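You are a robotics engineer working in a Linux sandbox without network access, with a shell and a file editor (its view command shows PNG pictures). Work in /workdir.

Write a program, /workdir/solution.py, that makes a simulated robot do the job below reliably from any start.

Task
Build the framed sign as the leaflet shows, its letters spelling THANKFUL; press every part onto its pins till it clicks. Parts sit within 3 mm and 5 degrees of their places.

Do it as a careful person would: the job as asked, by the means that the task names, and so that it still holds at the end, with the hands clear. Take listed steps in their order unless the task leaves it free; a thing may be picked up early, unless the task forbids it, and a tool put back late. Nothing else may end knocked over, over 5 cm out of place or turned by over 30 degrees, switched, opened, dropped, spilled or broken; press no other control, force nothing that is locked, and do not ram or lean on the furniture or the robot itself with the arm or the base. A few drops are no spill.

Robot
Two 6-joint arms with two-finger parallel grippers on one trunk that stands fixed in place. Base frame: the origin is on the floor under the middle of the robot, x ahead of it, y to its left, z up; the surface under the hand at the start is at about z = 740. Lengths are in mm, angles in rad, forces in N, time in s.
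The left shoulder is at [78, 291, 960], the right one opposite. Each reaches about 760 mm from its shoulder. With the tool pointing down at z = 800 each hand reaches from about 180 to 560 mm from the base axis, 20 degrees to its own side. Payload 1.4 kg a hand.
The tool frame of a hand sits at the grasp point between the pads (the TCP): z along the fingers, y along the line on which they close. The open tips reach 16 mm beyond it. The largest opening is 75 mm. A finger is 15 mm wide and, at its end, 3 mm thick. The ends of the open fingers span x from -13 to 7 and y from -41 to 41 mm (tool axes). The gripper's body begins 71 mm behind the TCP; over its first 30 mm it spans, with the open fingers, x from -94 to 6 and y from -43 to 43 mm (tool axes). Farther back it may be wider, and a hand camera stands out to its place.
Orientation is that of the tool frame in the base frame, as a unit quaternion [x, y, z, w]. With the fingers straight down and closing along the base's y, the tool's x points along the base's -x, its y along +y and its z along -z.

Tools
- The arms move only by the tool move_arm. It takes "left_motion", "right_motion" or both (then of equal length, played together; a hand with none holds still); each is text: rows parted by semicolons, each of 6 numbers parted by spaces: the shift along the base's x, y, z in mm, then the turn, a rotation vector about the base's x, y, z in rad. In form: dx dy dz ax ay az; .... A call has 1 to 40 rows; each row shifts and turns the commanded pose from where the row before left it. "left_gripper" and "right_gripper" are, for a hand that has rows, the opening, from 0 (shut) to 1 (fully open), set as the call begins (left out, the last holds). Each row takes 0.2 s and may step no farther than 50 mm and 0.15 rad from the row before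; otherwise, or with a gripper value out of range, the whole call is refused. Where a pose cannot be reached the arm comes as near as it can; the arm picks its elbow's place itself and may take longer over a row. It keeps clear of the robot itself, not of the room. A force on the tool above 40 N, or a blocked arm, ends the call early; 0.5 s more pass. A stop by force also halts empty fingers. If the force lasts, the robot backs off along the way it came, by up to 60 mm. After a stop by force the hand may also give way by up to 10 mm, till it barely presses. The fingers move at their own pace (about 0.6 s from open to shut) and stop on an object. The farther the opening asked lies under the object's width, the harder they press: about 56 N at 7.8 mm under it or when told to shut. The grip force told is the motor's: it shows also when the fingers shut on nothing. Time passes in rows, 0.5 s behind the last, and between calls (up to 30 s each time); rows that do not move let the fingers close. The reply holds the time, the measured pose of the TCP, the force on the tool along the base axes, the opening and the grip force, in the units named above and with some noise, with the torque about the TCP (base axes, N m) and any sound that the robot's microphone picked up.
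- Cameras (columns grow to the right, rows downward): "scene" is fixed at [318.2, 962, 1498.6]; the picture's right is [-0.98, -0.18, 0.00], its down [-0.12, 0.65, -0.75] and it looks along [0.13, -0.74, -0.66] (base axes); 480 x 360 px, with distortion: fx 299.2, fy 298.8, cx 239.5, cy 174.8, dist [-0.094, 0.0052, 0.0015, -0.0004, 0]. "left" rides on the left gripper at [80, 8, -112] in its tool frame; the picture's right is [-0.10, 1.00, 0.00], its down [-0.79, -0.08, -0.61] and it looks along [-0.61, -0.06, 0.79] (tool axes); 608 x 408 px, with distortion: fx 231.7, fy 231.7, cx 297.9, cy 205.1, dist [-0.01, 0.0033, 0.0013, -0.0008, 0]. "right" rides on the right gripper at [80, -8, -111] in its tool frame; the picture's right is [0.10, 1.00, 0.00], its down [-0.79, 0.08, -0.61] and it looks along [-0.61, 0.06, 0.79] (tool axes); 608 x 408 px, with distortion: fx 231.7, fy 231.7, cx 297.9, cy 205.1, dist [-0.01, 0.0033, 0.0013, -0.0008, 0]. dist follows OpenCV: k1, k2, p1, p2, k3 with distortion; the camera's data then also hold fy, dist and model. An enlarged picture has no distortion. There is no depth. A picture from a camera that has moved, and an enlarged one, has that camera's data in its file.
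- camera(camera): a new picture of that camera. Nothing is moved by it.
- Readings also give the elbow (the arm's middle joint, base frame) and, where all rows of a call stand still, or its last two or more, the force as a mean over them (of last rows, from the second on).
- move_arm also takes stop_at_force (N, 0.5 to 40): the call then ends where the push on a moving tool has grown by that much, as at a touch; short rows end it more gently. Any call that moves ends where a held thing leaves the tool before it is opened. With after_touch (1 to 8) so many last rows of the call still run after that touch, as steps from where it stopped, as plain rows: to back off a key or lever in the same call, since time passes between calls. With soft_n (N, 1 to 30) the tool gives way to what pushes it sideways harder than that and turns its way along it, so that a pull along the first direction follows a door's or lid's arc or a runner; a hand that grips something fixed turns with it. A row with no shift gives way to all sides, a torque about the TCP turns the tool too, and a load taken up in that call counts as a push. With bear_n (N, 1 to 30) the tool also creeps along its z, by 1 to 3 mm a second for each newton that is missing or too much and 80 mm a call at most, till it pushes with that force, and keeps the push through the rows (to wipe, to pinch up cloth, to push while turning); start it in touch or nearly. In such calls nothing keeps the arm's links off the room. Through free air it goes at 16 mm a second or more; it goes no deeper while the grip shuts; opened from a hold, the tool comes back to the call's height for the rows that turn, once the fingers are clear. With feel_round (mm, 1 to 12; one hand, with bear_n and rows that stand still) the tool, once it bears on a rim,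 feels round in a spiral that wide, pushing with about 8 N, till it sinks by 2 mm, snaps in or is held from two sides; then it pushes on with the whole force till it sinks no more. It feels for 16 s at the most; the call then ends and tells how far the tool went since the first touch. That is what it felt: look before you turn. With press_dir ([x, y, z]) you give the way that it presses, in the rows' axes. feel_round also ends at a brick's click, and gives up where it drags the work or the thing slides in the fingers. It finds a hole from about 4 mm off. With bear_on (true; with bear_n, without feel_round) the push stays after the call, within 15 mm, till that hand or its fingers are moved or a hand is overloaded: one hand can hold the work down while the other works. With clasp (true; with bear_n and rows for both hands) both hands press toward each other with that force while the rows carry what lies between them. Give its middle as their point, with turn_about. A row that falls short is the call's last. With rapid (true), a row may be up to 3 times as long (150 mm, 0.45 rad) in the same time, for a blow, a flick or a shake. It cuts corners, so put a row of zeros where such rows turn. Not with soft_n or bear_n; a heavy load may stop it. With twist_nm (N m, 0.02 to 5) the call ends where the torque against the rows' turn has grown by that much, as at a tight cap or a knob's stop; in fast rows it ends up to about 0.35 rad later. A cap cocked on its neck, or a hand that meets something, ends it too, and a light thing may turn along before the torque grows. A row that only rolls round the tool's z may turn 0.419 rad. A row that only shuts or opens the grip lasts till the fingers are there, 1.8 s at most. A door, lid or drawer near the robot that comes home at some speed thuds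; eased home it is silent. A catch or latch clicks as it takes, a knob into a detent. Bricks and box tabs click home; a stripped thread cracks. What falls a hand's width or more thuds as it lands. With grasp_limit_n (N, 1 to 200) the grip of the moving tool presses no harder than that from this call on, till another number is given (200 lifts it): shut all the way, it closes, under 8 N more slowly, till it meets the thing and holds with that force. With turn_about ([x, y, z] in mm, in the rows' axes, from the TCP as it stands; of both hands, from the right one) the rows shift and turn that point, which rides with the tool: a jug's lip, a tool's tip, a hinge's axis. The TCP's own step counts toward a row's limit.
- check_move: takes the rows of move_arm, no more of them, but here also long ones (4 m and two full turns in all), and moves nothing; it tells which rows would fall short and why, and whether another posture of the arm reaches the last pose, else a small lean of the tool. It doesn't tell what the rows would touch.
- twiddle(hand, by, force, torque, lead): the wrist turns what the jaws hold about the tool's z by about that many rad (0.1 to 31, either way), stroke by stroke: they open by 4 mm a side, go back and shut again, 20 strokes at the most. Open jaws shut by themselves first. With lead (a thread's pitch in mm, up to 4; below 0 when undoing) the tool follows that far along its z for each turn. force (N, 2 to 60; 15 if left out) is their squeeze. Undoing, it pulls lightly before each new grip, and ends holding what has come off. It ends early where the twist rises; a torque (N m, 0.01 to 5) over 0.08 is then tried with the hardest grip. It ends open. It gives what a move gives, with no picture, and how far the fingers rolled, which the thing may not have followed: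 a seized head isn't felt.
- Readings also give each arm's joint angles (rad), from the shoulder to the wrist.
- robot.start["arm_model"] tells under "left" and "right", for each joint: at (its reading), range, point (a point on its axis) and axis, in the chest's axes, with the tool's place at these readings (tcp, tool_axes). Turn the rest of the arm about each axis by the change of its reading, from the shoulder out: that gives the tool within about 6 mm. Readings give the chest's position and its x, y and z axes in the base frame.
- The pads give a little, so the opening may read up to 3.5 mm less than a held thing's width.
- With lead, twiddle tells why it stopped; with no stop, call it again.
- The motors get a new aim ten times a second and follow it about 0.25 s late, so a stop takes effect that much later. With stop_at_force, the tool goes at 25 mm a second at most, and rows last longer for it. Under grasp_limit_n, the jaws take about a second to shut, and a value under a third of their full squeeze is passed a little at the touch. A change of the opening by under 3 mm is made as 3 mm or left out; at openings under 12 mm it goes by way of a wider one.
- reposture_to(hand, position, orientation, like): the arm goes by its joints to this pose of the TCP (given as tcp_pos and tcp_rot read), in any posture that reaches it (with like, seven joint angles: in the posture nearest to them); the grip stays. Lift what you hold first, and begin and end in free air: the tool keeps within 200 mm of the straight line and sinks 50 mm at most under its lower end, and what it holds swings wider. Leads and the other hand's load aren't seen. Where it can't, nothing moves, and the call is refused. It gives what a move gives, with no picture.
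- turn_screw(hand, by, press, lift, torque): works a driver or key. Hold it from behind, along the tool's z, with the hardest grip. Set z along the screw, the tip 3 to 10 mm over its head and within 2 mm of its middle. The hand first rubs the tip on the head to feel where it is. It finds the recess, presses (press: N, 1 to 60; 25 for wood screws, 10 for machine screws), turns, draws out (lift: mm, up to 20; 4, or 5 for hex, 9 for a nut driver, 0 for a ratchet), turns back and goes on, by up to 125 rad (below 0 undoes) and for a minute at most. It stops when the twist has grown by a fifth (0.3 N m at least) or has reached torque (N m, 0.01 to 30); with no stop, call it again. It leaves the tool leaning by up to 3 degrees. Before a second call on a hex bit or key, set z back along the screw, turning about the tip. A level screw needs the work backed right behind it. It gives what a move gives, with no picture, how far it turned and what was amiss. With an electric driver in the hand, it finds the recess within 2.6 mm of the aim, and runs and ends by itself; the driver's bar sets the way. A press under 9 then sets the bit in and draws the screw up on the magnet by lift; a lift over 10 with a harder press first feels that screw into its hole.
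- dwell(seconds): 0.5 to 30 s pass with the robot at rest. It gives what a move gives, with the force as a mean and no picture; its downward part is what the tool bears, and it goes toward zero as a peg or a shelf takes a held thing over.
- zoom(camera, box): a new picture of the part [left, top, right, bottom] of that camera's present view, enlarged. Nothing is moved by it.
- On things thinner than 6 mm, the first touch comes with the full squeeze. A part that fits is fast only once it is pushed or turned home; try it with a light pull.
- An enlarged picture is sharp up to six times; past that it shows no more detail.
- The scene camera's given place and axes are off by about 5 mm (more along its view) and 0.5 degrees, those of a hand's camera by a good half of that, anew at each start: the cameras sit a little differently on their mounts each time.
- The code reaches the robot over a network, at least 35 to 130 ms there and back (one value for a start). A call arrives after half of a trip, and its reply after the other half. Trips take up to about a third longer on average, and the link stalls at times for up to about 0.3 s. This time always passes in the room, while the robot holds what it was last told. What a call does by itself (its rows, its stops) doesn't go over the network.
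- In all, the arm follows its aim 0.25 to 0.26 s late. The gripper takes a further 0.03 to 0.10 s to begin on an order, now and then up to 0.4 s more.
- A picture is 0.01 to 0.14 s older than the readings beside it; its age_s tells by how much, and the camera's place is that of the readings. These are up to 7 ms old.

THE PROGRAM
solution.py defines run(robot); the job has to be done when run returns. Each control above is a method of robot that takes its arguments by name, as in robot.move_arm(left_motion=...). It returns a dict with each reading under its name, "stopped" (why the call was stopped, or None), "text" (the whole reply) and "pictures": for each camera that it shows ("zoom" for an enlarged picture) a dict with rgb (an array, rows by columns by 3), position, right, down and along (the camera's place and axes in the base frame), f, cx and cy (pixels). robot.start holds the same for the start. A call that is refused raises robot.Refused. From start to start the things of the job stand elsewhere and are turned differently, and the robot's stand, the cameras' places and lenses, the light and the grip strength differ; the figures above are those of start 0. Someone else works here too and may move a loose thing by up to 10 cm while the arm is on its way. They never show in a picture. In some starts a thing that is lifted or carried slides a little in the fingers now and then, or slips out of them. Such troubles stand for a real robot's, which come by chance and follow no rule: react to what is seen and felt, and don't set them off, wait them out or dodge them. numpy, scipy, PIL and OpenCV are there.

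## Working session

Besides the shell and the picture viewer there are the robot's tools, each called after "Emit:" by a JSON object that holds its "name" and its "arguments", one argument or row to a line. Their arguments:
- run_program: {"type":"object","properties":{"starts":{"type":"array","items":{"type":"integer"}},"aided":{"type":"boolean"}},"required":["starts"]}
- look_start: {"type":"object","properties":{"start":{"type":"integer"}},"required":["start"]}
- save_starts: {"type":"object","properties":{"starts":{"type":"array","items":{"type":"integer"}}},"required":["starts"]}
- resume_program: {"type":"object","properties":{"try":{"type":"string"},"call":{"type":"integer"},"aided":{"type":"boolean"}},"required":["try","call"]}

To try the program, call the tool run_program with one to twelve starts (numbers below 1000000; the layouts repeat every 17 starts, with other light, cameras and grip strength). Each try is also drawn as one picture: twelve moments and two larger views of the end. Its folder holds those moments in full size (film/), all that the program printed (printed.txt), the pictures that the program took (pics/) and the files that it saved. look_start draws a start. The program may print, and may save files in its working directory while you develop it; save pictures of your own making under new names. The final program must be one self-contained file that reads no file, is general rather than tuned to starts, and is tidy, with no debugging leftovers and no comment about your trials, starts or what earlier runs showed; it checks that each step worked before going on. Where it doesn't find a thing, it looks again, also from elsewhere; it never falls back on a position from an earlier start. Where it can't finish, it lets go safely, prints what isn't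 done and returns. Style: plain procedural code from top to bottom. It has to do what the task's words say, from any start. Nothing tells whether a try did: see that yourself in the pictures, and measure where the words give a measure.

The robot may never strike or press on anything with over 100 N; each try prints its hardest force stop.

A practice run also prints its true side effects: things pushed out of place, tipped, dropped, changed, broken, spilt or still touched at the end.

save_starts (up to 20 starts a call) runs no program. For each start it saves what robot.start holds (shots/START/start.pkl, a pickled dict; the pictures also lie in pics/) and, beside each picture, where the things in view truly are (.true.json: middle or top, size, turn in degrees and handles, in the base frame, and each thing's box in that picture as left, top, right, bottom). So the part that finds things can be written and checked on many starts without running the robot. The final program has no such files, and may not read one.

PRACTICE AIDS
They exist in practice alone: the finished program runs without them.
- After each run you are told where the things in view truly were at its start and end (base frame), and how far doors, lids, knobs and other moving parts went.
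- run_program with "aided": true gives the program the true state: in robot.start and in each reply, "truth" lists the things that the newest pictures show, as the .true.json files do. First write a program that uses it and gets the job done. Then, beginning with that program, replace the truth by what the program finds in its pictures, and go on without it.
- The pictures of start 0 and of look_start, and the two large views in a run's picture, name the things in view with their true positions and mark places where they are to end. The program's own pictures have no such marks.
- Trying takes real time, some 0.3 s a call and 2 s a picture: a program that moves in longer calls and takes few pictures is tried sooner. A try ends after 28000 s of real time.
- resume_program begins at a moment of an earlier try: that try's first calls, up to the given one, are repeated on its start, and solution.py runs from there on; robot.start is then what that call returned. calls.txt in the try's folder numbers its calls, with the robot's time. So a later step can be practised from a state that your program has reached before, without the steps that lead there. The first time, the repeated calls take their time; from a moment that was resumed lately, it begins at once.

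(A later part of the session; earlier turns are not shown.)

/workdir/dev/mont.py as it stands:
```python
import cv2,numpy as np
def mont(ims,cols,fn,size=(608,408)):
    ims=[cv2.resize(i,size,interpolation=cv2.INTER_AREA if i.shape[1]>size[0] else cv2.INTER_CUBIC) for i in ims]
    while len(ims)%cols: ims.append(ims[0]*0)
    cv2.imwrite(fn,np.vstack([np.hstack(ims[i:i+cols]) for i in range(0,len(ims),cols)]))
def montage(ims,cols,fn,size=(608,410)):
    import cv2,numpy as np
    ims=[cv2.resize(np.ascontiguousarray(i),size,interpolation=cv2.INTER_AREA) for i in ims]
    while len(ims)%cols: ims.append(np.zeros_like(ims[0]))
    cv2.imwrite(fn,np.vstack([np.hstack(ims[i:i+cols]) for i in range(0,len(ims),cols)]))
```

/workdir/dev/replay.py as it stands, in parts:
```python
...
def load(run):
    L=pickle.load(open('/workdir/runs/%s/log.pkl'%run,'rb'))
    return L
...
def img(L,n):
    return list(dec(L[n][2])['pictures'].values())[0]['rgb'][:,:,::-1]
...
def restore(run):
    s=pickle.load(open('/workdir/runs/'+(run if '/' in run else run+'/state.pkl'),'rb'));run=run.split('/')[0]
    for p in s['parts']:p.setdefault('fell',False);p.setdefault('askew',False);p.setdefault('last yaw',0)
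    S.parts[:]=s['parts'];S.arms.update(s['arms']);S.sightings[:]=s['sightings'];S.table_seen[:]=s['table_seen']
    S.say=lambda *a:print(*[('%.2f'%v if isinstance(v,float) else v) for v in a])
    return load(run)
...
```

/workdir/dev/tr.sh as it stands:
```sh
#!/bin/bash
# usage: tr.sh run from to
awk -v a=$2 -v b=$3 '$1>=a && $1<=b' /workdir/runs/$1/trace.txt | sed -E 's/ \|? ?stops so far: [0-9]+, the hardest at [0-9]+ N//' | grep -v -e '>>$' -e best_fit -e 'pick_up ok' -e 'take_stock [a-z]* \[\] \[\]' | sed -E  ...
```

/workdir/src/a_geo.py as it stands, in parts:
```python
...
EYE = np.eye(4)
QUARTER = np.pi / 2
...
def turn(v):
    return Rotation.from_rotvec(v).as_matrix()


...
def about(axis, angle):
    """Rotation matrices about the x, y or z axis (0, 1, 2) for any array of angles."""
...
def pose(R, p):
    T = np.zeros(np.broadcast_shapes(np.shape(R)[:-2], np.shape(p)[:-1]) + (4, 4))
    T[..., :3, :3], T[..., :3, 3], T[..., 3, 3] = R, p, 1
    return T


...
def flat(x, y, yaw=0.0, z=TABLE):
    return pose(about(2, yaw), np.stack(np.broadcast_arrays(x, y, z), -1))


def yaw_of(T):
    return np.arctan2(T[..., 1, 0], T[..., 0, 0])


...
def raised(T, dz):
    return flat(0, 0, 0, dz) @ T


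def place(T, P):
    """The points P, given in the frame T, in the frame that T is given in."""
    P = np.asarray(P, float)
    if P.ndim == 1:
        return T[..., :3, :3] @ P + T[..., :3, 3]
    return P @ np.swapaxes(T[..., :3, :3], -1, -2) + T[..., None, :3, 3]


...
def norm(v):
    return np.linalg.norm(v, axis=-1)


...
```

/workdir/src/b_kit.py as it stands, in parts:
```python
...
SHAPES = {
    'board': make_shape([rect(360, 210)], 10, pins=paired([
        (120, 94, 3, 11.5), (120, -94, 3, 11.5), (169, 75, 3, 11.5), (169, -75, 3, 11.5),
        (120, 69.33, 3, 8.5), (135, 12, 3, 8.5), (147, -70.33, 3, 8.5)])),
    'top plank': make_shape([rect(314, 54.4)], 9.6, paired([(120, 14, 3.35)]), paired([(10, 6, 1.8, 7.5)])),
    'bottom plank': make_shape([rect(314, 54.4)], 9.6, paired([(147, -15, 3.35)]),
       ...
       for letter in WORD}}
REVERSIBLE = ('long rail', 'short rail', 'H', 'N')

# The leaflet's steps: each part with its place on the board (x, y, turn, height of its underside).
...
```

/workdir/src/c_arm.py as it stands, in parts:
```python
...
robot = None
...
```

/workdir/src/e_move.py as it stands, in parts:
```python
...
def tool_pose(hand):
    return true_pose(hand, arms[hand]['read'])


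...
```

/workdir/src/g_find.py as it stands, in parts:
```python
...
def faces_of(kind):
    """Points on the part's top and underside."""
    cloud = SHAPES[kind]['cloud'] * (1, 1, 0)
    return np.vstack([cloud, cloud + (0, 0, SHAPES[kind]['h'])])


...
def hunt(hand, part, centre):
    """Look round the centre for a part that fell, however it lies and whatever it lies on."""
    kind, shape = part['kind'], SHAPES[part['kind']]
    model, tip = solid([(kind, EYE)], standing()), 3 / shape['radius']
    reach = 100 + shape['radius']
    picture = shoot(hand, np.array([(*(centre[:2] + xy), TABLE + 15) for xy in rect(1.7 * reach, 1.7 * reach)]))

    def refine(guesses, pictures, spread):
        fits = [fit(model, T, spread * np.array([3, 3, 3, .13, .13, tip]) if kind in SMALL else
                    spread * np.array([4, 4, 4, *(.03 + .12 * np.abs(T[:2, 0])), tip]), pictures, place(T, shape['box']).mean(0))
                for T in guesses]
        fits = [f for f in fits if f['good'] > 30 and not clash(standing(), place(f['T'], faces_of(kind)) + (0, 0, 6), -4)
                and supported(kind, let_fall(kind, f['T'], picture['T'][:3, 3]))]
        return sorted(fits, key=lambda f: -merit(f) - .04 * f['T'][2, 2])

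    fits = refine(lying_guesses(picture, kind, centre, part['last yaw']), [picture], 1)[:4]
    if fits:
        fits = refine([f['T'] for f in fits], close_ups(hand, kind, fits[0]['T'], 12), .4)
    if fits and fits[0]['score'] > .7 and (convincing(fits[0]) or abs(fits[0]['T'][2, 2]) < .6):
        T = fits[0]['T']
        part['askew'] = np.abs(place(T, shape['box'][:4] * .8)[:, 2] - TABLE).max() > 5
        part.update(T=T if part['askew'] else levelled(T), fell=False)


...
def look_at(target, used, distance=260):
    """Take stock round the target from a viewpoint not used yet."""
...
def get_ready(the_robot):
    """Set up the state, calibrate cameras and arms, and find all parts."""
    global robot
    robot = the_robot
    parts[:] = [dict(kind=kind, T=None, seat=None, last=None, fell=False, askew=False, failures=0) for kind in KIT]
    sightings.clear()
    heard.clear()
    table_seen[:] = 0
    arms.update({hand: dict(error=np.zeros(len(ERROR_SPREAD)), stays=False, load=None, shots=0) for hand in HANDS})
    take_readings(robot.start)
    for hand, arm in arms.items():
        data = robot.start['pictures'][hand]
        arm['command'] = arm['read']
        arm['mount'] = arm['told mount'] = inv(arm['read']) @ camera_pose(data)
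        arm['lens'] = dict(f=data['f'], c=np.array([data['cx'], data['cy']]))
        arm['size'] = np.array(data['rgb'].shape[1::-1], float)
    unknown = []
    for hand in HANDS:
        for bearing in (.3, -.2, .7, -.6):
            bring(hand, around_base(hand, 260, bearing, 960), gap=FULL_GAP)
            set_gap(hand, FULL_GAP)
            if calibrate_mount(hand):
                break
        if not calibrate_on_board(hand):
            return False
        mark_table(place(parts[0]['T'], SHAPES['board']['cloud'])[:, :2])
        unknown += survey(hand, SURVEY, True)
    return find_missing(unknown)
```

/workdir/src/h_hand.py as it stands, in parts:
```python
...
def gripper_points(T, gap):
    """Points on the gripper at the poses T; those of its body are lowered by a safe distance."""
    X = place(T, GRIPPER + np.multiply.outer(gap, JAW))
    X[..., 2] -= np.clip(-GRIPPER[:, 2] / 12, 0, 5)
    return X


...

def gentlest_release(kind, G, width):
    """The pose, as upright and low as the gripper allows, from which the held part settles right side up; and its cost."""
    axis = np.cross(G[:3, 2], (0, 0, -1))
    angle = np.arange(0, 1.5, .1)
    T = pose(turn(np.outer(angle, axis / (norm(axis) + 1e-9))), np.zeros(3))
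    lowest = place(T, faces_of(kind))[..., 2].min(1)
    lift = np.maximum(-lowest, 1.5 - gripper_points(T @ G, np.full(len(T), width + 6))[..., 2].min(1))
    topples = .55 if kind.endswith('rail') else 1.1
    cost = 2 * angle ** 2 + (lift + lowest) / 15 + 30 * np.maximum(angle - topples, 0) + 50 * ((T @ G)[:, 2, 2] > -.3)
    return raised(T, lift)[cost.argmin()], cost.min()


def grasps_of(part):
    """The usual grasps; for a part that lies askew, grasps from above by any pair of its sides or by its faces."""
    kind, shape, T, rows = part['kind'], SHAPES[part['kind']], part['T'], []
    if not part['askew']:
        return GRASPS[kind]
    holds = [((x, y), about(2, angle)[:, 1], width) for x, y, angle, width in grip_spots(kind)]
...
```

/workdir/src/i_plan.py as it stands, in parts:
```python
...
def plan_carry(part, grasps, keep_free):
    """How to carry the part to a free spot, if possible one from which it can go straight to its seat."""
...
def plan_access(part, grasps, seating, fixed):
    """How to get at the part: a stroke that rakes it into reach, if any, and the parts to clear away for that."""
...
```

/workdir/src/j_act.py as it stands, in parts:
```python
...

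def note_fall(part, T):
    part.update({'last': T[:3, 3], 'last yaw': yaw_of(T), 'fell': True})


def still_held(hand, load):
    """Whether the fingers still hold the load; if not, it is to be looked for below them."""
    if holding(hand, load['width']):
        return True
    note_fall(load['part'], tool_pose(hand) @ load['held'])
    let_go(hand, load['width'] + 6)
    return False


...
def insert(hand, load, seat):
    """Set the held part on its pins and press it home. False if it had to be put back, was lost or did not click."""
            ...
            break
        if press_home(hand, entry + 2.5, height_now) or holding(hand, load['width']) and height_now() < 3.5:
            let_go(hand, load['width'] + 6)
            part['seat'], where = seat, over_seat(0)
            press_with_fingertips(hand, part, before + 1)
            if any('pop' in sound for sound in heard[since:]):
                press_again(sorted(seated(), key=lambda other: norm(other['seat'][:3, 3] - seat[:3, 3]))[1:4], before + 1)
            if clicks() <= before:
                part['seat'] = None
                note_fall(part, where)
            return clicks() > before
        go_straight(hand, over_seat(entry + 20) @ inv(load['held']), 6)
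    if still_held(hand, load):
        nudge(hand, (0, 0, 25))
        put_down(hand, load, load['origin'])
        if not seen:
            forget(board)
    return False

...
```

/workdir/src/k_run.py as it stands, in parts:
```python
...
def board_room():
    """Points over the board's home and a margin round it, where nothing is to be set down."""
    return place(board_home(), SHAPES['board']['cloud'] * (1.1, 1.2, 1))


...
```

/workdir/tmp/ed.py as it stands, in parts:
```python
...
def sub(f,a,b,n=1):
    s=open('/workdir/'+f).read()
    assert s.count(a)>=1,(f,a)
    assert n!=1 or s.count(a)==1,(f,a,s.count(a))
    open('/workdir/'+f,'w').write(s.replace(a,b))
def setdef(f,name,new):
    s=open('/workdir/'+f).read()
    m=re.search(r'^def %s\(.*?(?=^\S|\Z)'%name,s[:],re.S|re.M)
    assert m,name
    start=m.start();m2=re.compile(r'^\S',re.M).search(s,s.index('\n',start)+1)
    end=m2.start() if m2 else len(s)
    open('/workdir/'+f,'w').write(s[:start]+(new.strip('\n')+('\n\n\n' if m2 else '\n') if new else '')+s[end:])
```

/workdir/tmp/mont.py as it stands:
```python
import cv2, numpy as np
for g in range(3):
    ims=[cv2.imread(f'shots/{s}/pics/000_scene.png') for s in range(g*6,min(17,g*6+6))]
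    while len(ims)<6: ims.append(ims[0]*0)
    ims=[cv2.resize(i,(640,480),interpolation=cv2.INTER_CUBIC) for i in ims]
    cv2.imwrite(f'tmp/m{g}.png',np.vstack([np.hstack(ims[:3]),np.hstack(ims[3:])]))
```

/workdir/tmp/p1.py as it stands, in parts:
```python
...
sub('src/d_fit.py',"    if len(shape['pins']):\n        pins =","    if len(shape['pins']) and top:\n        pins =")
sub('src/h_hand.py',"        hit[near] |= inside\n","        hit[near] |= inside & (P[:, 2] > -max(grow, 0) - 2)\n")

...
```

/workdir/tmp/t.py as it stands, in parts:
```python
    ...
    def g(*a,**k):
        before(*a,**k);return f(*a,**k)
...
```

```bash
cd /workdir; dev/tr.sh 025_start5 0 210 | cut -c1-160 | grep -v -e "push" -e line_up; ls runs/025_start5/*.jpg
```

```text
0 == PICK left long rail (306.7 403.7 740.0 90.2d) (26.2 0.0 30.2 180.0d) tilt 0.40 
4 measure long rail (310.1 409.2 738.9 90.6d) s0.99 m1.00 n551 mk 32 [3.42 5.52 -1.14 | -0.19 0.11 0.38]
7 measure long rail (310.1 409.1 737.7 90.6d) s0.93 m0.94 n550 mk 16 [0.05 -0.10 -1.18 | -0.09 0.02 -0.04]
10 grab long rail gap 21.1 of 21.8 [-0.01 0.20 0.26 | 0.08 -0.14 0.07]
12 == DROP DROP:long rail (360.1 232.7 811.0 19.0d) 0.70
15 insert LONG RAIL!
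19 hunt long rail (369.9 201.0 740.0 10.6d) False up 0.00 [('0.96', '0.62', '0.0'), ('0.93', '0.84', '0.1'), ('0.80', '0.88', '0.2'), ('0.59', '0.15', '0.1')]
20 == PICK left long rail (369.9 201.0 740.0 10.6d) (-62.4 0.0 30.1 180.0d) tilt 0.20 
24 measure long rail (372.9 200.2 739.5 10.4d) s0.98 m0.68 n475 mk 32 [3.01 -0.86 -0.46 | 0.08 -0.07 -0.20]
27 measure long rail (375.4 201.5 738.2 10.5d) s0.99 m0.71 n451 mk 21 [2.43 1.30 -1.31 | -0.01 0.05 0.11]
30 grab long rail gap 21.1 of 21.8 [0.75 1.09 -0.73 | 0.08 0.07 -0.30]
34 m_load (-55.1 0.6 42.9 179.6d) s0.95 m0.97 n206 mk 32 [0.05 0.64 1.03 | -0.11 0.69 -0.41] gap 21.1
34 m_board (337.4 -32.9 739.0 -88.5d) s0.96 m0.93 n977 mk 431 [0.92 1.72 -0.98 | -0.11 0.31 -0.09] rel [2.99 5.30 49.38 | 0.83 0.97 0.77]
37 m_load (-54.6 0.7 43.1 179.6d) s0.89 m0.94 n207 mk 32 [0.55 0.09 0.23 | 0.01 0.45 0.00] gap 21.1
37 m_board (339.2 -31.5 738.4 -88.3d) s0.99 m0.97 n876 mk 366 [1.87 1.39 -0.61 | 0.06 -0.04 0.24] rel [1.65 -0.99 22.60 | -0.21 0.53 -0.33]
47 >> heard: snap
50 insert LONG RAIL
50 == PICK right short rail (392.9 -619.6 740.0 27.4d) (-2.4 0.0 36.5 180.0d) tilt 0.20 
55 measure short rail (391.9 -619.7 740.6 27.4d) s0.98 m0.81 n333 mk 32 [-1.01 -0.13 0.60 | -0.15 0.55 -0.01]
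58 measure short rail (390.9 -620.3 740.4 27.3d) s0.96 m0.53 n377 mk 32 [-0.97 -0.63 -0.17 | 0.09 -0.04 -0.12]
61 grab short rail gap 20.7 of 21.8 [-0.37 0.01 -0.04 | 0.06 -0.05 0.09]
63 == DROP DROP:short rail (346.7 -225.2 796.0 3.0d) 0
66 insert SHORT RAIL!
70 hunt short rail (346.1 -259.6 751.9 25.9d) up 0.01 [('0.97', '1.00', '0.0'), ('0.97', '1.00', '0.0'), ('0.77', '0.62', '0.6'), ('0.55', '0.62', '0.5')]
71 == PICK right short rail (346.1 -259.6 751.9 25.9d) (-1.1 0.0 23.4 -180.0d) tilt 0.01 up 0.01 release 0.00 z0 open 14
75 measure short rail (348.0 -258.8 752.9 25.9d) s0.95 m0.78 n314 mk 32 [1.94 0.76 1.02 | 0.25 -0.14 -0.03]
78 measure short rail (347.6 -259.7 752.5 25.7d) s0.96 m0.66 n353 mk 32 [-0.42 -0.88 -0.42 | 0.42 0.05 -0.18]
81 grab short rail gap 21.1 of 21.8 [-1.40 0.30 -0.11 | -0.01 -0.00 0.31]
85 m_load (-2.5 -0.2 23.7 -179.7d) s0.99 m0.97 n149 mk 32 [-1.70 -0.17 0.26 | 0.02 0.01 0.26] gap 21.1
90 put_down c:short rail (251.2 -493.1 740.0 -75.5d) (251.2 -491.7 740.0 -75.7d)
90 == PICK right short rail (251.2 -491.7 740.0 -75.7d) (-1.0 0.0 35.6 180.0d) tilt 0.00 
94 measure short rail (251.3 -490.5 742.1 -75.4d) s0.99 m0.88 n297 mk 32 [0.04 1.26 2.07 | 0.73 0.10 0.28]
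97 measure short rail (250.5 -490.4 742.1 -75.5d) s0.98 m0.76 n335 mk 32 [-0.77 0.08 -0.00 | -0.12 -0.04 -0.16]
100 grab short rail gap 21.1 of 21.8 [0.77 1.07 -0.56 | 0.10 -0.19 0.14]
104 m_load (-2.3 -0.1 35.6 -179.9d) s0.99 m1.00 n175 mk 48 [-1.26 -0.12 -0.01 | 0.03 -0.47 0.05] gap 21.1
104 m_board (337.0 -30.2 742.0 -88.3d) s0.95 m0.99 n1137 mk 438 [-2.24 1.32 1.98 | -0.03 0.20 -0.04] rel [4.15 -1.66 47.66 | 0.15 -0.76 0.18]
107 m_load (-2.3 -0.1 35.5 -180.0d) s0.99 m0.98 n174 mk 48 [-0.09 -0.02 -0.09 | 0.02 0.05 -0.01] gap 21.1
107 m_board (336.6 -30.0 741.5 -88.3d) s0.95 m0.99 n1049 mk 418 [-0.43 0.23 -0.44 | -0.03 0.07 0.04] rel [-0.89 -3.16 21.88 | -0.09 0.14 0.16]
120 tips:short rail
174 insert SHORT RAIL!
178 hunt short rail (340.6 -200.8 751.6 1.8d) up 0.01 [('0.83', '0.66', '0.0'), ('0.59', '0.28', '0.1'), ('0.73', '0.00', '1.6'), ('0.55', '0.00', '1.6')]
179 take_stock right ['U'] [[319, -394, 1440, 0]]
182 == PICK right short rail (340.6 -200.8 751.6 1.8d) (58.9 0.0 28.4 180.0d) tilt 0.01 up 0.01 release 0.00 z0 open 14
186 measure short rail (341.9 -198.8 752.6 1.8d) s0.91 m0.88 n232 mk 16 [1.35 1.93 1.02 | -0.04 0.35 -0.01]
189 measure short rail (341.8 -198.6 752.2 1.9d) s0.95 m0.94 n261 mk 16 [-0.08 0.24 -0.44 | -0.08 -0.21 0.06]
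192 grab short rail gap 21.1 of 21.8 [0.24 -0.29 0.15 | -0.09 0.25 -0.22]
196 m_load (59.3 -0.3 28.7 179.9d) s1.00 m1.00 n149 mk 32 [0.18 -0.29 0.66 | -0.00 -0.36 -0.11] gap 21.1
201 put_down c:short rail (311.3 -518.7 740.0 -45.0d) (311.1 -519.4 740.0 -44.7d)
201 == PICK right short rail (311.1 -519.4 740.0 -44.7d) (1.4 0.0 36.1 180.0d) tilt 0.20 
205 measure short rail (310.4 -517.2 742.9 -44.4d) s0.96 m0.66 n267 mk 32 [-0.73 2.18 2.86 | 0.42 0.35 0.31]
208 measure short rail (310.5 -518.1 742.6 -44.5d) s0.92 m0.39 n246 mk 32 [0.13 -0.89 -0.22 | -0.09 -0.06 -0.11]
runs/025_start5/o0019_hunt.jpg
runs/025_start5/o0070_hunt.jpg
runs/025_start5/o0178_hunt.jpg
runs/025_start5/o0285_hunt.jpg
runs/025_start5/o0393_hunt.jpg
```

```bash
cd /workdir; dev/tr.sh 025_start5 38 50 full | cut -c1-160 ; dev/tr.sh 025_start5 107 150 full| cut -c1-160;  dev/tr.sh 025_start5 215 230 full| cut -c1-160; dev/tr.sh 023_start5 370 387 full | cut -c1-160; python - <<'E'
import sys;sys.path.insert(0,'dev')
from replay import *
from mont import montage
L=load('025_start5')
montage([img(L,n) for n in (57,69,106,107,177,178)],3,'tmp/m.png',(608,410))
E
```

```text
42 line_up [-0.36 1.63 0.65 | 0.50 0.12 0.09]
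44 push 3 [0.00 2.05 2.10 | 0.17 0.03 0.55] [ 1.9 -2. 6.8]
45 push 8 [-0.03 1.46 1.18 | 0.01 0.20 0.53] [-3. 1.2 8.6]
46 push 12 [-0.56 0.57 -0.11 | -0.16 0.21 0.59] [-1.2 0.3 13. ]
47 >> heard: snap
47 push 16 [-0.60 -0.20 -2.12 | -0.32 0.22 0.58] [-1.2 0.1 19.6]
48 push 0 [1.28 1.41 0.77 | -0.06 -0.03 0.45] [-4.3 2.4 4.3]
50 insert LONG RAIL
50 == PICK right short rail (392.9 -619.6 740.0 27.4d) (-2.4 0.0 36.5 180.0d) tilt 0.20 
107 m_load (-2.3 -0.1 35.5 -180.0d) s0.99 m0.98 n174 mk 48 [-0.09 -0.02 -0.09 | 0.02 0.05 -0.01] [0.15 0.16 0.45 0.67 0.36 0.09] gap 21.1
107 m_board (336.6 -30.0 741.5 -88.3d) s0.95 m0.99 n1049 mk 418 [-0.43 0.23 -0.44 | -0.03 0.07 0.04] [0.07 0.11 0.21 0.07 0.1 0.04] rel [-0.89 -3.16 21.88 | -0.
110 line_up [0.23 0.34 0.54 | 0.02 -0.19 0.16]
112 push 3 [0.88 -0.64 -0.27 | 0.02 -0.07 0.04] [-1.6 -1.1 5.6]
113 push 8 [0.89 -1.06 -0.56 | 0.13 0.05 0.04] [-1.8 0.4 8.8]
114 push 12 [0.62 -1.20 -1.36 | 0.36 0.16 -0.07] [ 0.6 1.5 18.1]
115 push 16 [0.21 -1.61 -1.96 | 0.48 0.16 -0.08] [ 2.5 1.6 22.8]
116 push 20 [-0.33 -1.80 -2.55 | 0.48 0.39 -0.08] [ 0. 0.4 27.5]
117 push 24 [-1.64 -2.17 -3.55 | 0.48 0.74 -0.07] [-0.7 0.2 29.3]
118 push 0 [0.01 -0.32 -0.94 | 0.94 0.51 0.04] [ 3.2 0.8 13.9]
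120 tips:short rail
124 line_up [-0.66 0.72 0.27 | 0.00 -0.12 -0.01]
126 push 3 [43.01 0.73 6.43 | 0.95 0.94 -0.19] [-2.6 0.1 4.2]
127 push 8 [43.02 0.68 5.85 | 0.71 1.40 -0.07] [-2.2 -1.1 10.6]
128 push 12 [42.84 0.63 5.16 | 0.48 1.86 0.04] [-1.6 -0.7 14.5]
129 push 16 [42.15 1.16 4.57 | 0.36 2.20 0.05] [ 1.7 0.3 22.1]
130 push 20 [41.80 1.19 4.00 | 0.24 2.77 0.05] [ 0.1 -1.5 26. ]
131 push 24 [40.66 0.27 3.34 | 0.01 3.46 0.05] [ 1. -1. 28.9]
132 push 28 [39.13 -0.94 1.38 | -0.22 4.14 -0.06] [-0.9 -0.2 31.1]
133 push 0 [41.05 0.99 5.89 | 0.24 4.26 0.17] [ 0.7 1.5 13.2]
138 line_up [-0.29 0.74 -1.02 | 0.10 -0.17 0.23]
140 push 3 [-32.38 1.22 6.05 | 0.92 0.89 0.04] [-2.1 -0.7 5.3]
141 push 8 [-32.47 0.89 5.56 | 0.57 1.35 0.16] [-0.3 -0.3 11.6]
142 push 12 [-32.77 1.31 5.37 | 0.45 1.69 0.16] [ 2. 0.1 16.8]
143 push 16 [-32.98 1.27 5.09 | 0.22 2.04 0.28] [ 1.4 -1.3 22.2]
144 push 20 [-32.73 0.71 4.80 | -0.01 2.27 0.16] [ 0.1 -0.4 26.6]
145 push 24 [-32.88 0.52 4.61 | -0.01 2.50 0.16] [ 0.1 -0.3 28.1]
146 push 28 [-35.15 -0.87 3.83 | -0.24 3.06 0.17] [ 1. 0.4 31.5]
147 push 0 [-33.89 1.24 6.34 | -0.13 3.18 0.17] [0.4 0.3 5.8]
215 m_load (-6.3 -0.1 36.2 -179.8d) s1.00 m1.00 n141 mk 32 [-0.54 -0.14 0.52 | -0.00 -0.42 0.18] [0.4 0.2 0.91 0.66 0.82 0.19] gap 21.1
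215 m_board (335.5 -30.1 742.9 -88.4d) s0.97 m0.98 n1097 mk 474 [-1.06 -0.12 2.93 | -0.02 0.56 -0.08] [0.08 0.12 0.26 0.08 0.13 0.03] rel [1.20 -4.68 44.38 | -0
218 m_load (-6.3 -0.2 36.1 -179.8d) s1.00 m1.00 n142 mk 32 [0.04 -0.06 -0.11 | 0.01 0.04 0.01] [0.4 0.2 0.9 0.66 0.8 0.19] gap 21.1
218 m_board (334.4 -29.2 742.8 -88.2d) s0.93 m0.98 n940 mk 420 [-1.15 0.88 -0.15 | -0.03 0.02 0.12] [0.08 0.12 0.26 0.08 0.11 0.04] rel [2.02 -2.79 22.49 | -0.1
222 line_up [0.14 -0.48 0.90 | -0.14 0.14 0.01]
224 push 3 [0.43 -0.87 -0.40 | -0.14 0.16 0.01] [-1.3 -0.7 5.7]
225 push 8 [1.02 -0.16 -1.01 | -0.24 0.04 0.13] [ 0.8 -1.6 12.3]
226 push 12 [1.26 -0.39 -1.52 | -0.13 -0.18 0.12] [ 3.1 0.2 18.6]
227 push 16 [1.49 -0.76 -2.25 | -0.24 -0.54 0.13] [ 3.5 -0.7 22.8]
228 push 20 [1.46 -1.15 -2.96 | -0.24 -0.65 0.13] [ 4. 0.1 27.4]
229 push 24 [0.03 -1.69 -4.45 | -0.34 -0.43 0.25] [ 3.1 -0.8 29.2]
230 push 0 [-0.57 -0.17 -1.86 | -0.01 -0.43 0.11] [ 0.5 -1.5 7.9]
371 m_load (340.4 -205.0 799.7 2.1d) s1.00 m1.00 n240 mk 64 [-0.44 -0.03 0.15 | -0.02 -0.29 -0.11] [0.16 0.25 0.35 1.08 0.2 0.06] gap 20.7
371 m_board (338.7 -30.2 741.8 -88.4d) s0.99 m1.00 n1029 mk 441 [0.68 3.15 1.82 | 0.03 -0.07 -0.01] [0.14 0.14 0.28 0.07 0.13 0.04] rel [-3.01 -5.68 47.94 | 0.1
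374 m_load (343.9 -202.3 776.8 2.0d) s1.00 m1.00 n239 mk 64 [0.32 -0.07 -0.03 | -0.06 0.06 -0.03] [0.15 0.24 0.35 1.08 0.2 0.06] gap 20.7
374 m_board (337.6 -29.1 741.0 -88.3d) s1.00 m1.00 n973 mk 402 [-1.07 1.10 -0.84 | -0.06 0.05 0.18] [0.11 0.12 0.21 0.06 0.1 0.04] rel [1.06 -4.29 25.70 | -0.24
379 line_up [0.23 -0.25 -0.25 | 0.02 -0.09 -0.20]
381 push 4 [-0.55 0.43 1.42 | -0.47 -0.09 -0.01] [-0.9 -1.3 6.7]
382 push 9 [-0.95 0.16 0.92 | -0.59 -0.09 -0.02] [ 0.2 0. 12.7]
383 push 13 [-1.27 0.03 0.42 | -0.93 -0.21 -0.05] [ 1.6 -1. 17.3]
384 >> heard: snap
384 push 17 [-1.60 -0.19 -0.79 | -1.28 -0.44 -0.08] [ 0.8 -3.7 16.5]
387 insert SHORT RAIL
387 == PICK right short rail (680.8 -263.5 740.0 170.6d) (35.1 -0.0 29.7 -0.0d) tilt 0.60
```

View /workdir/tmp/m.png

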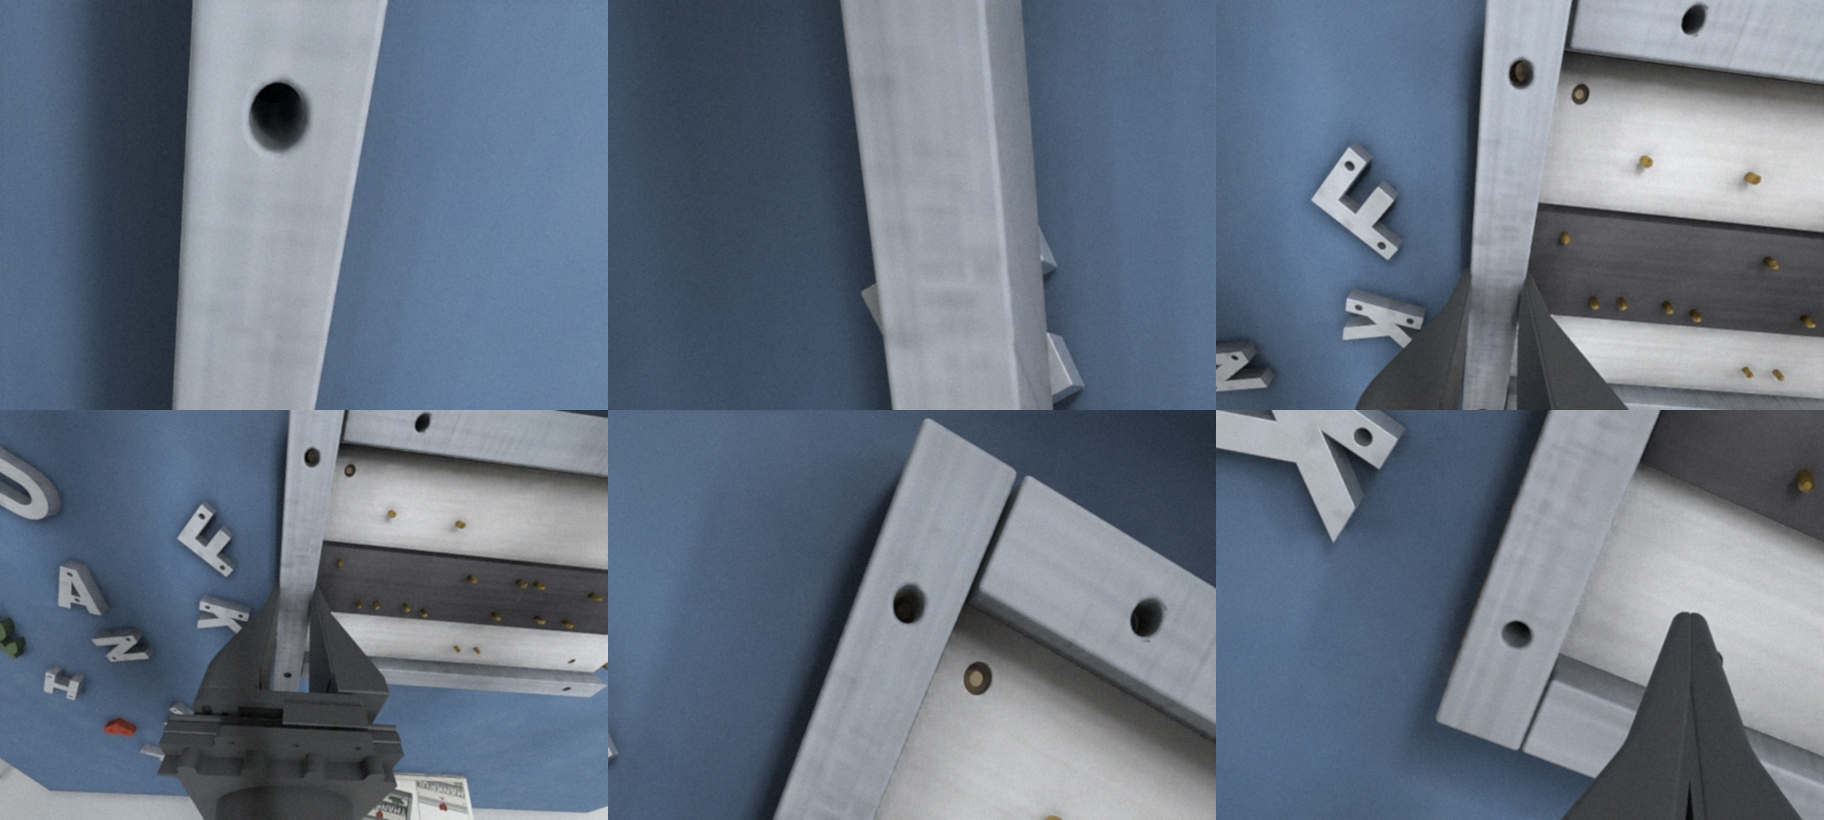

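```bash
cd /workdir; python - <<'E'
import sys;sys.path.insert(0,'dev')
from replay import *
from mont import montage
L=load('025_start5')
montage([img(L,n) for n in (54,55,58,93,94,97)],3,'tmp/m.png',(608,410))
E
grep -h -o "short frame rail[^;]*;" runs/025_start5/*.txt | head; ls runs/025_start5 runs/025_start5/film;  cat shots/5/pics/000_scene.true.json 2>/dev/null | head -c 900
```

```text
runs/025_start5:
calls.txt
ck0000.pkl
ck0020.pkl
ck0050.pkl
ck0071.pkl
ck0090.pkl
ck0182.pkl
ck0201.pkl
ck0286.pkl
ck0308.pkl
ck0395.pkl
ck0414.pkl
film
film.png
log.pkl
o0019_hunt.jpg
o0070_hunt.jpg
o0178_hunt.jpg
o0285_hunt.jpg
o0393_hunt.jpg
pics
printed.txt
solution.py
state.pkl
tb.txt
trace.txt

runs/025_start5/film:
00_0s.png
01_39s.png
02_62s.png
03_105s.png
04_169s.png
05_237s.png
06_299s.png
07_421s.png
08_581s.png
09_758s.png
10_840s.png
11_953s.png
{"time_s": 0.0, "things": [{"name": "sign board", "centre": [500.0, 0.0, 751.0], "size": [360.0, 210.0, 22.0], "yaw": -90.0, "tilt": 0, "foot_top_z": [740.0, 761.0], "box": [201, 141, 273, 217]}, {"name": "two-pin plank", "centre": [536.0, 424.0, 749.0], "size": [314.0, 54.0, 18.0], "yaw": -92.0, "tilt": 0, "foot_top_z": [740.0, 757.0], "box": [128, 206, 205, 279]}, {"name": "four-pin plank", "centre": [640.0, 442.0, 749.0], "size": [314.0, 54.0, 18.0], "yaw": -87.0, "tilt": 0, "foot_top_z": [740.0, 757.0], "box": [108, 192, 181, 265]}, {"name": "word plank", "centre": [691.0, -59.0, 753.0], "size": [314.0, 54.0, 26.0], "yaw": -96.0, "tilt": 0, "foot_top_z": [740.0, 765.0], "box": [193, 115, 251, 163]}, {"name": "long frame rail", "centre": [460.0, 364.0, 753.0], "size": [314.0, 22.0, 26.0], "yaw": 91.0, "tilt": 0, "foot_top_z": [740.0, 766.0], "box": [159, 207, 226, 278]}, {"name": "lon
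```

View /workdir/tmp/m.png

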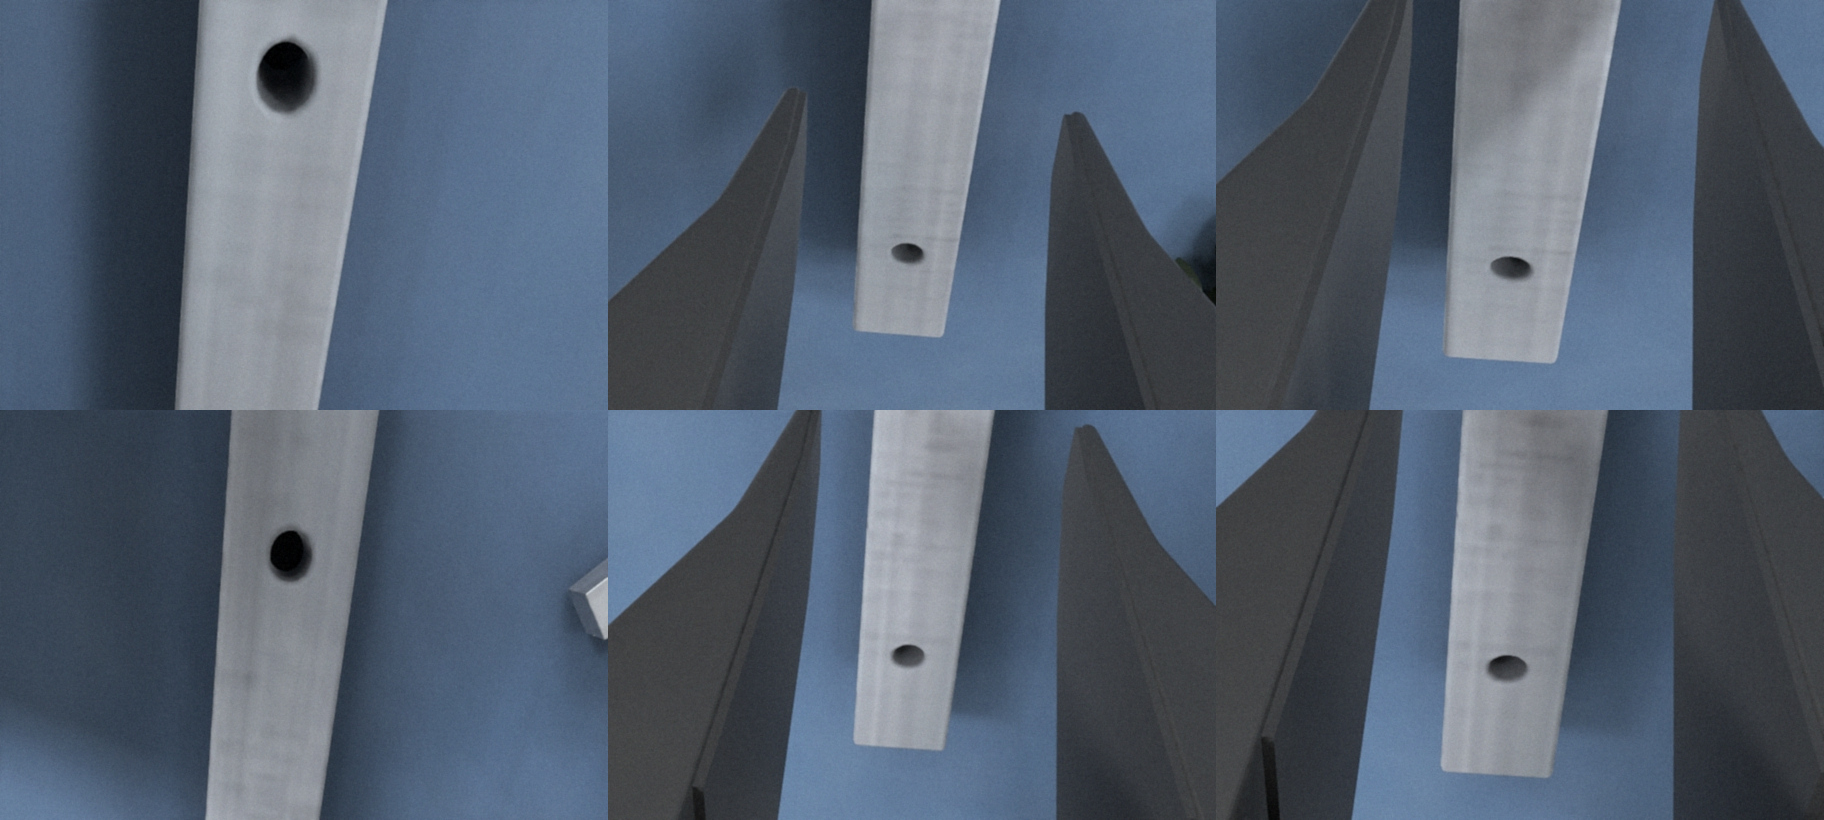

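```bash
cd /workdir; cp solution.py tmp/sol_025.py; cat > solution.py <<'E'
def run(robot):
    r=robot.camera(camera='scene')
    for t in r['truth'] if isinstance(r['truth'],list) else r['truth'].get('things',[]):
        if 'rail' in t['name']:print(t)
E
head -3 runs/025_start5/calls.txt | cut -c1-150; tail -2 runs/025_start5/calls.txt | cut -c1-150
```

```text
1 2.8 s move_arm
2 4.6 s move_arm
3 5.8 s move_arm
745 952.7 s zoom
746 952.8 s zoom
```

Emit:
{"name": "resume_program", "arguments": {
  "try": "025_start5",
  "call": 415,
  "aided": true
}}

```text
start 5: the program ran to its end; ended at 530 s after 1 calls; force stops 0; side effects: none; picture: runs/026_start5/film.png
truly, at the start (base frame, mm): sign board middle [500.0, 0.0, 751.0], turned -90.0 degrees; two-pin plank middle [536.0, 424.0, 749.0], turned -92.0 degrees; four-pin plank middle [640.0, 442.0, 749.0], turned -87.0 degrees; word plank middle [691.0, -59.0, 753.0], turned -96.0 degrees; long frame rail middle [460.0, 364.0, 753.0], turned 91.0 degrees; long frame rail middle [310.0, 404.0, 753.0], turned -90.0 degrees; short frame rail middle [683.0, -263.0, 753.0], turned -99.0 degrees; short frame rail middle [392.0, -620.0, 753.0], turned 117.0 degrees; t-shaped letter middle [718.0, -399.0, 745.0], turned -28.0 degrees; h-shaped letter middle [536.0, -465.0, 745.0], turned -119.0 degrees; a-shaped letter middle [390.0, -387.0, 745.0], turned 79.0 degrees; n-shaped letter middle [459.0, -371.0, 745.0], turned -166.0 degrees; k-shaped letter middle [407.0, -263.0, 745.0], turned -12.0 degrees; f-shaped letter middle [322.0, -117.0, 745.0], turned 106.0 degrees; u-shaped letter middle [312.0, -395.0, 745.0], turned 147.0 degrees; l-shaped letter middle [590.0, -346.0,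 745.0], turned -145.0 degrees
truly, at the end (base frame, mm): sign board middle [341.0, -29.0, 751.0], turned -89.0 degrees; two-pin plank middle [396.0, -28.0, 759.0], turned -89.0 degrees; four-pin plank middle [285.0, -30.0, 759.0], turned -89.0 degrees; word plank middle [341.0, -29.0, 763.0], turned -89.0 degrees; long frame rail middle [247.0, -31.0, 764.0], turned -89.0 degrees; long frame rail middle [435.0, -27.0, 764.0], turned 91.0 degrees; short frame rail middle [683.0, -263.0, 753.0], turned -99.0 degrees; short frame rail middle [351.0, -228.0, 756.0], turned -85.0 degrees; t-shaped letter middle [718.0, -399.0, 745.0], turned -28.0 degrees; h-shaped letter middle [536.0, -465.0, 745.0], turned -119.0 degrees; a-shaped letter middle [390.0, -387.0, 745.0], turned 79.0 degrees; n-shaped letter middle [459.0, -371.0, 745.0], turned -166.0 degrees; k-shaped letter middle [408.0, -264.0, 745.0], turned -11.0 degrees; f-shaped letter middle [334.0, -265.0, 745.0], turned 141.0 degrees; u-shaped letter middle [312.0, -395.0, 745.0], turned 147.0 degrees; l-shaped letter middle [590.0, -346.0, 745.0], turned -145.0 degrees
{'name': 'long frame rail', 'centre': [247.0, -31.0, 764.0], 'size': [314.0, 22.0, 26.0], 'yaw': -89.0, 'tilt': 0, 'foot_top_z': [751.0, 777.0]}
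{'name': 'long frame rail', 'centre': [435.0, -27.0, 764.0], 'size': [314.0, 22.0, 26.0], 'yaw': 91.0, 'tilt': 0, 'foot_top_z': [751.0, 777.0]}
{'name': 'short frame rail', 'centre': [683.0, -263.0, 753.0], 'size': [22.0, 210.0, 26.0], 'yaw': -99.0, 'tilt': 0, 'foot_top_z': [740.0, 766.0]}
{'name': 'short frame rail', 'centre': [351.0, -228.0, 756.0], 'size': [22.0, 210.0, 26.0], 'yaw': -85.0, 'tilt': 121, 'foot_top_z': [740.0, 772.0]}
```

```bash
cd /workdir; cat runs/0[12]*/trace.txt | grep -c "press_with_fingertips True"; cat runs/0[12]*/trace.txt | grep -c "press_with_fingertips False"; grep -n "'last" src/*.py dev/*.py | cut -c1-170
```

```text
4
1
src/g_find.py:181:        part.update({'last': part['T'][:3, 3], 'last yaw': yaw_of(part['T']), 'fell': part['askew']})
src/g_find.py:355:    fits = refine(lying_guesses(picture, kind, centre, part['last yaw']), [picture], 1)[:4]
src/g_find.py:473:            if part['T'] is None and part['last'] is not None:
src/g_find.py:474:                unknown += look_at(part['last'], used, distance + SHAPES[part['kind']]['radius'] / 3)
src/j_act.py:125:    part.update({'last': T[:3, 3], 'last yaw': yaw_of(T), 'fell': True})
dev/dbg.py:57:    for p in s['parts']:p.setdefault('fell',False);p.setdefault('askew',False);p.setdefault('last yaw',0)
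dev/k0.py:42:    G['r']=robot;load_model(robot.start);G['last']=robot.start
dev/k0.py:47:    if 'left_tcp_pos' in r:G['last']=r
dev/replay.py:14:    for p in s['parts']:p.setdefault('fell',False);p.setdefault('askew',False);p.setdefault('last yaw',0)
```

```bash
cd /workdir; cat > tmp/e.py <<'E'
from ed import *
sub('src/b_kit.py',"REVERSIBLE = ('long rail', 'short rail', 'H', 'N')\n","""# Parts that fit either way round, and parts that look the same upside down, though they do not click then.
REVERSIBLE = ('long rail', 'short rail', 'H', 'N')
TURNED_OVER = {kind: pose(about(1, np.pi), (0, 0, SHAPES[kind]['h']))
               for kind in ('long rail', 'short rail', 'T', 'A', 'U', 'heart')}
""")
sub('src/g_find.py',"part.update({'last': part['T'][:3, 3], 'last yaw': yaw_of(part['T']), 'fell': part['askew']})","part.update(last=part['T'], fell=part['askew'])")
sub('src/g_find.py',"part['last yaw']), [picture], 1)[:4]","yaw_of(part['last'])), [picture], 1)[:4]")
sub('src/g_find.py',"look_at(part['last'], used,","look_at(part['last'][:3, 3], used,")
sub('src/g_find.py',"""        T = fits[0]['T']
        part['askew']""","""        T = fits[0]['T']
        if kind in TURNED_OVER and T[:3, 2] @ part['last'][:3, 2] < 0:
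            T = T @ TURNED_OVER[kind]
        part['askew']""")
sub('src/g_find.py',"fell=False, askew=False, failures=0)","fell=False, askew=False, tumbled=False, failures=0)")
sub('src/j_act.py',"""def note_fall(part, T):
    part.update({'last': T[:3, 3], 'last yaw': yaw_of(T), 'fell': True})


""","")
sub('src/j_act.py',"    note_fall(load['part'], tool_pose(hand) @ load['held'])\n","    load['part'].update(last=tool_pose(hand) @ load['held'], fell=True, tumbled=True)\n")
sub('src/j_act.py',"        note_fall(part, T)\n","        part.update(last=T, fell=True)\n")
sub('src/j_act.py',"""                part['seat'] = None
                note_fall(part, where)
""","""                part.update(seat=None, fell=True, last=where @ TURNED_OVER.get(part['kind'], EYE) if part['tumbled'] else where)
""")
setdef('src/h_hand.py','gentlest_release','''
def gentlest_release(kind, G, width):
    """The pose, as upright and low as the gripper allows, from which the held part settles right side up; and its cost.

    A rail that is upside down can only be rolled onto its side at first."""
    rail = kind.endswith('rail')
    axis = np.array([1, 0, 0]) if rail else np.cross(G[:3, 2], (0, 0, -1))
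    angle = np.arange(-2.2, 2.2, .05) if rail else np.arange(0, 1.5, .05)
    rolls = rail * np.round(angle / QUARTER)
    lean = np.abs(angle - rolls * QUARTER)
    T = pose(turn(np.outer(angle, axis / (norm(axis) + 1e-9))), np.zeros(3))
    lowest = place(T, faces_of(kind))[..., 2].min(1)
    lift = np.maximum(-lowest, 1.5 - gripper_points(T @ G, np.full(len(T), width + 6))[..., 2].min(1))
    cost = 2 * lean ** 2 + 30 * np.maximum(lean - (.5 if rail else 1.1), 0) + 12 * np.abs(rolls) + (lift + lowest) / 15 \\
        + 50 * ((T @ G)[:, 2, 2] > -.3)
    return raised(T, lift)[cost.argmin()], cost.min()
''')
fix="""for p in s['parts']:
        for k in ('fell','askew','tumbled'):p.setdefault(k,False)
        p.setdefault('failures',0)
        if p['last'] is not None and np.ndim(p['last'])==1:p['last']=np.array([[1,0,0,p['last'][0]],[0,1,0,p['last'][1]],[0,0,1,740],[0,0,0,1.]])"""
for f in('dev/dbg.py','dev/replay.py'):sub(f,"for p in s['parts']:p.setdefault('fell',False);p.setdefault('askew',False);p.setdefault('last yaw',0)",fix)
E
(cd tmp; python e.py); ./mk.sh tmp/t.py; cat > tmp/d.py <<'E'
import sys,glob,time;sys.path.insert(0,'dev')
from replay import *
np.set_printoptions(precision=2,suppress=True)
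L=restore('025_start5/ck0090.pkl')
for kind,roll in [('short rail',np.pi),('short rail',np.pi/2),('long rail',np.pi),('T',np.pi),('heart',np.pi),('left sprig',np.pi),('N',np.pi),('L',np.pi),('A',np.pi),('U',np.pi),('K',np.pi),('F',np.pi),('H',np.pi),('H',np.pi/2),('T',-np.pi/2)]:
    part=[p for p in S.parts if p['kind']==kind][0];old=dict(part)
    T=S.flat(400,400,.4)@S.pose(S.about(0,roll),np.zeros(3));T[2,3]+=740-S.place(T,S.faces_of(kind))[:,2].min()
    part.update(T=T,askew=True,seat=None)
    t=time.time();g=S.grasps_of(part)
    a=S.plan_access(part,g,dict.fromkeys(S.HANDS,np.inf),[]);pl=S.plan_carry(part,g,S.board_room())
    if pl['cost']<np.inf:
        G=pl['grasp'];W=pl['spot']@G['G']
        print(kind,'%.1f'%roll,len(g['G']),'acc %.1f'%a['cost'],'cost %.1f'%pl['cost'],'w',G['width'],'pick tilt %.2f'%np.arccos(-(T@G['G'])[2,2]),'rel lean %.2f low %.0f'%(np.arccos(pl['spot'][2,2]),S.place(pl['spot'],S.faces_of(kind))[:,2].min()-740),'tool',W[:3,2],W[:3,0],'%.1fs'%(time.time()-t))
    else:print(kind,roll,'none',a['cost'],g['carry'].min())
    part.update(old)
E
python tmp/d.py
```

```text
short rail 3.1 420 acc 18.2 cost 15.5 w 21.8 pick tilt 0.00 rel lean 1.95 low 4 tool [ 0.47 -0.8  -0.37] [-0.86 -0.51  0.  ] 1.6s
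short rail 1.6 420 acc 6.2 cost 3.6 w 24.9 pick tilt 0.00 rel lean 0.40 low 5 tool [ 0.47 -0.79 -0.39] [-0.86 -0.51  0.  ] 1.5s
long rail 3.1 540 acc 18.2 cost 15.3 w 21.8 pick tilt 0.00 rel lean 1.95 low 4 tool [ 0.45 -0.82 -0.37] [-0.88 -0.48  0.  ] 1.5s
T 3.1 120 acc 13.0 cost 10.2 w 44 pick tilt 0.80 rel lean 1.10 low 53 tool [ 0.54 -0.78 -0.32] [ 0.18 -0.27  0.95] 0.4s
heart 3.1 60 acc 13.2 cost 11.0 w 42.2 pick tilt 0.80 rel lean 1.10 low 59 tool [ 0.03  0.95 -0.32] [0.01 0.32 0.95] 0.4s
left sprig 3.1 117 acc 10.4 cost 7.7 w 34.2 pick tilt 0.80 rel lean 1.10 low 8 tool [ 0.51 -0.8  -0.32] [ 0.17 -0.27  0.95] 0.6s
N 3.1 180 acc 12.5 cost 9.8 w 33 pick tilt 0.80 rel lean 1.10 low 48 tool [ 0.57 -0.76 -0.32] [ 0.19 -0.26  0.95] 0.6s
L 3.1 120 acc 11.8 cost 9.9 w 33 pick tilt 0.80 rel lean 1.10 low 33 tool [ 0.13  0.94 -0.32] [0.04 0.32 0.95] 0.5s
A 3.1 120 acc 12.6 cost 9.8 w 44 pick tilt 0.80 rel lean 1.10 low 47 tool [ 0.69 -0.64 -0.32] [ 0.24 -0.22  0.95] 0.4s
U 3.1 180 acc 12.6 cost 10.3 w 44 pick tilt 0.80 rel lean 1.10 low 46 tool [ 0.47 -0.82 -0.32] [ 0.16 -0.28  0.95] 0.5s
K 3.1 180 acc 11.8 cost 9.6 w 32.4 pick tilt 0.80 rel lean 1.10 low 33 tool [ 0.05  0.94 -0.32] [0.02 0.32 0.95] 0.5s
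F 3.1 120 acc 12.5 cost 9.9 w 44 pick tilt 0.80 rel lean 1.10 low 44 tool [ 0.42 -0.85 -0.32] [ 0.14 -0.29  0.95] 0.4s
H 3.1 180 acc 12.5 cost 9.7 w 44 pick tilt 0.80 rel lean 1.10 low 44 tool [ 0.5  -0.8  -0.32] [ 0.17 -0.27  0.95] 0.5s
H 1.6 480 acc 5.9 cost 3.2 w 33.0 pick tilt 0.35 rel lean 0.30 low 0 tool [ 0.75 -0.26 -0.61] [-0.57  0.2  -0.8 ] 0.8s
T -1.6 360 acc 5.9 cost 3.2 w 10.8 pick tilt 0.00 rel lean 0.40 low 0 tool [-0.03  0.92 -0.39] [-1.   -0.04 -0.  ] 0.6s
```

```bash
cd /workdir; for r in runs/023_* runs/021_*; do echo $r $(grep real $r/printed.txt) $(tail -1 $r/calls.txt) $(stat -c %y $r/ck0*.pkl | head -1 | cut -c12-19) $(stat -c %y $r/printed.txt | cut -c12-19); done; free -m; df -h /workdir | tail -1; du -sh runs
```

```text
runs/023_start0 real 730 s 554 726.3 s move_arm 17:35:59 17:45:33
runs/023_start14 real 1593 s 964 1250.0 s move_arm 17:36:06 17:59:40
runs/023_start5 real 1205 s 776 1000.6 s move_arm 17:35:44 17:53:31
runs/023_start7 real 1796 s 1066 1403.8 s move_arm 17:35:27 18:03:03
runs/023_start8 real 1561 s 940 1248.4 s move_arm 17:35:16 17:59:08
runs/023_start9 real 1117 s 745 944.6 s move_arm 17:35:12 17:51:44
runs/021_start0 real 481 s 401 496.9 s move_arm 17:21:19 17:26:32
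runs/021_start14 real 422 s 297 395.2 s move_arm 17:21:35 17:25:33
runs/021_start5 real 464 s 401 465.2 s move_arm 17:21:24 17:26:16
runs/021_start7 real 488 s 401 477.7 s zoom 17:21:09 17:26:39
runs/021_start8 real 445 s 326 415.6 s move_arm 17:22:15 17:26:28
runs/021_start9 real 279 s 196 241.6 s move_arm 17:21:07 17:23:39
               total        used        free      shared  buff/cache   available
Mem:            3984         338        3518          13         365        3645
Swap:              0           0           0
/dev/vda        252G  5.2G   76G   7% /
3.5G	runs
```

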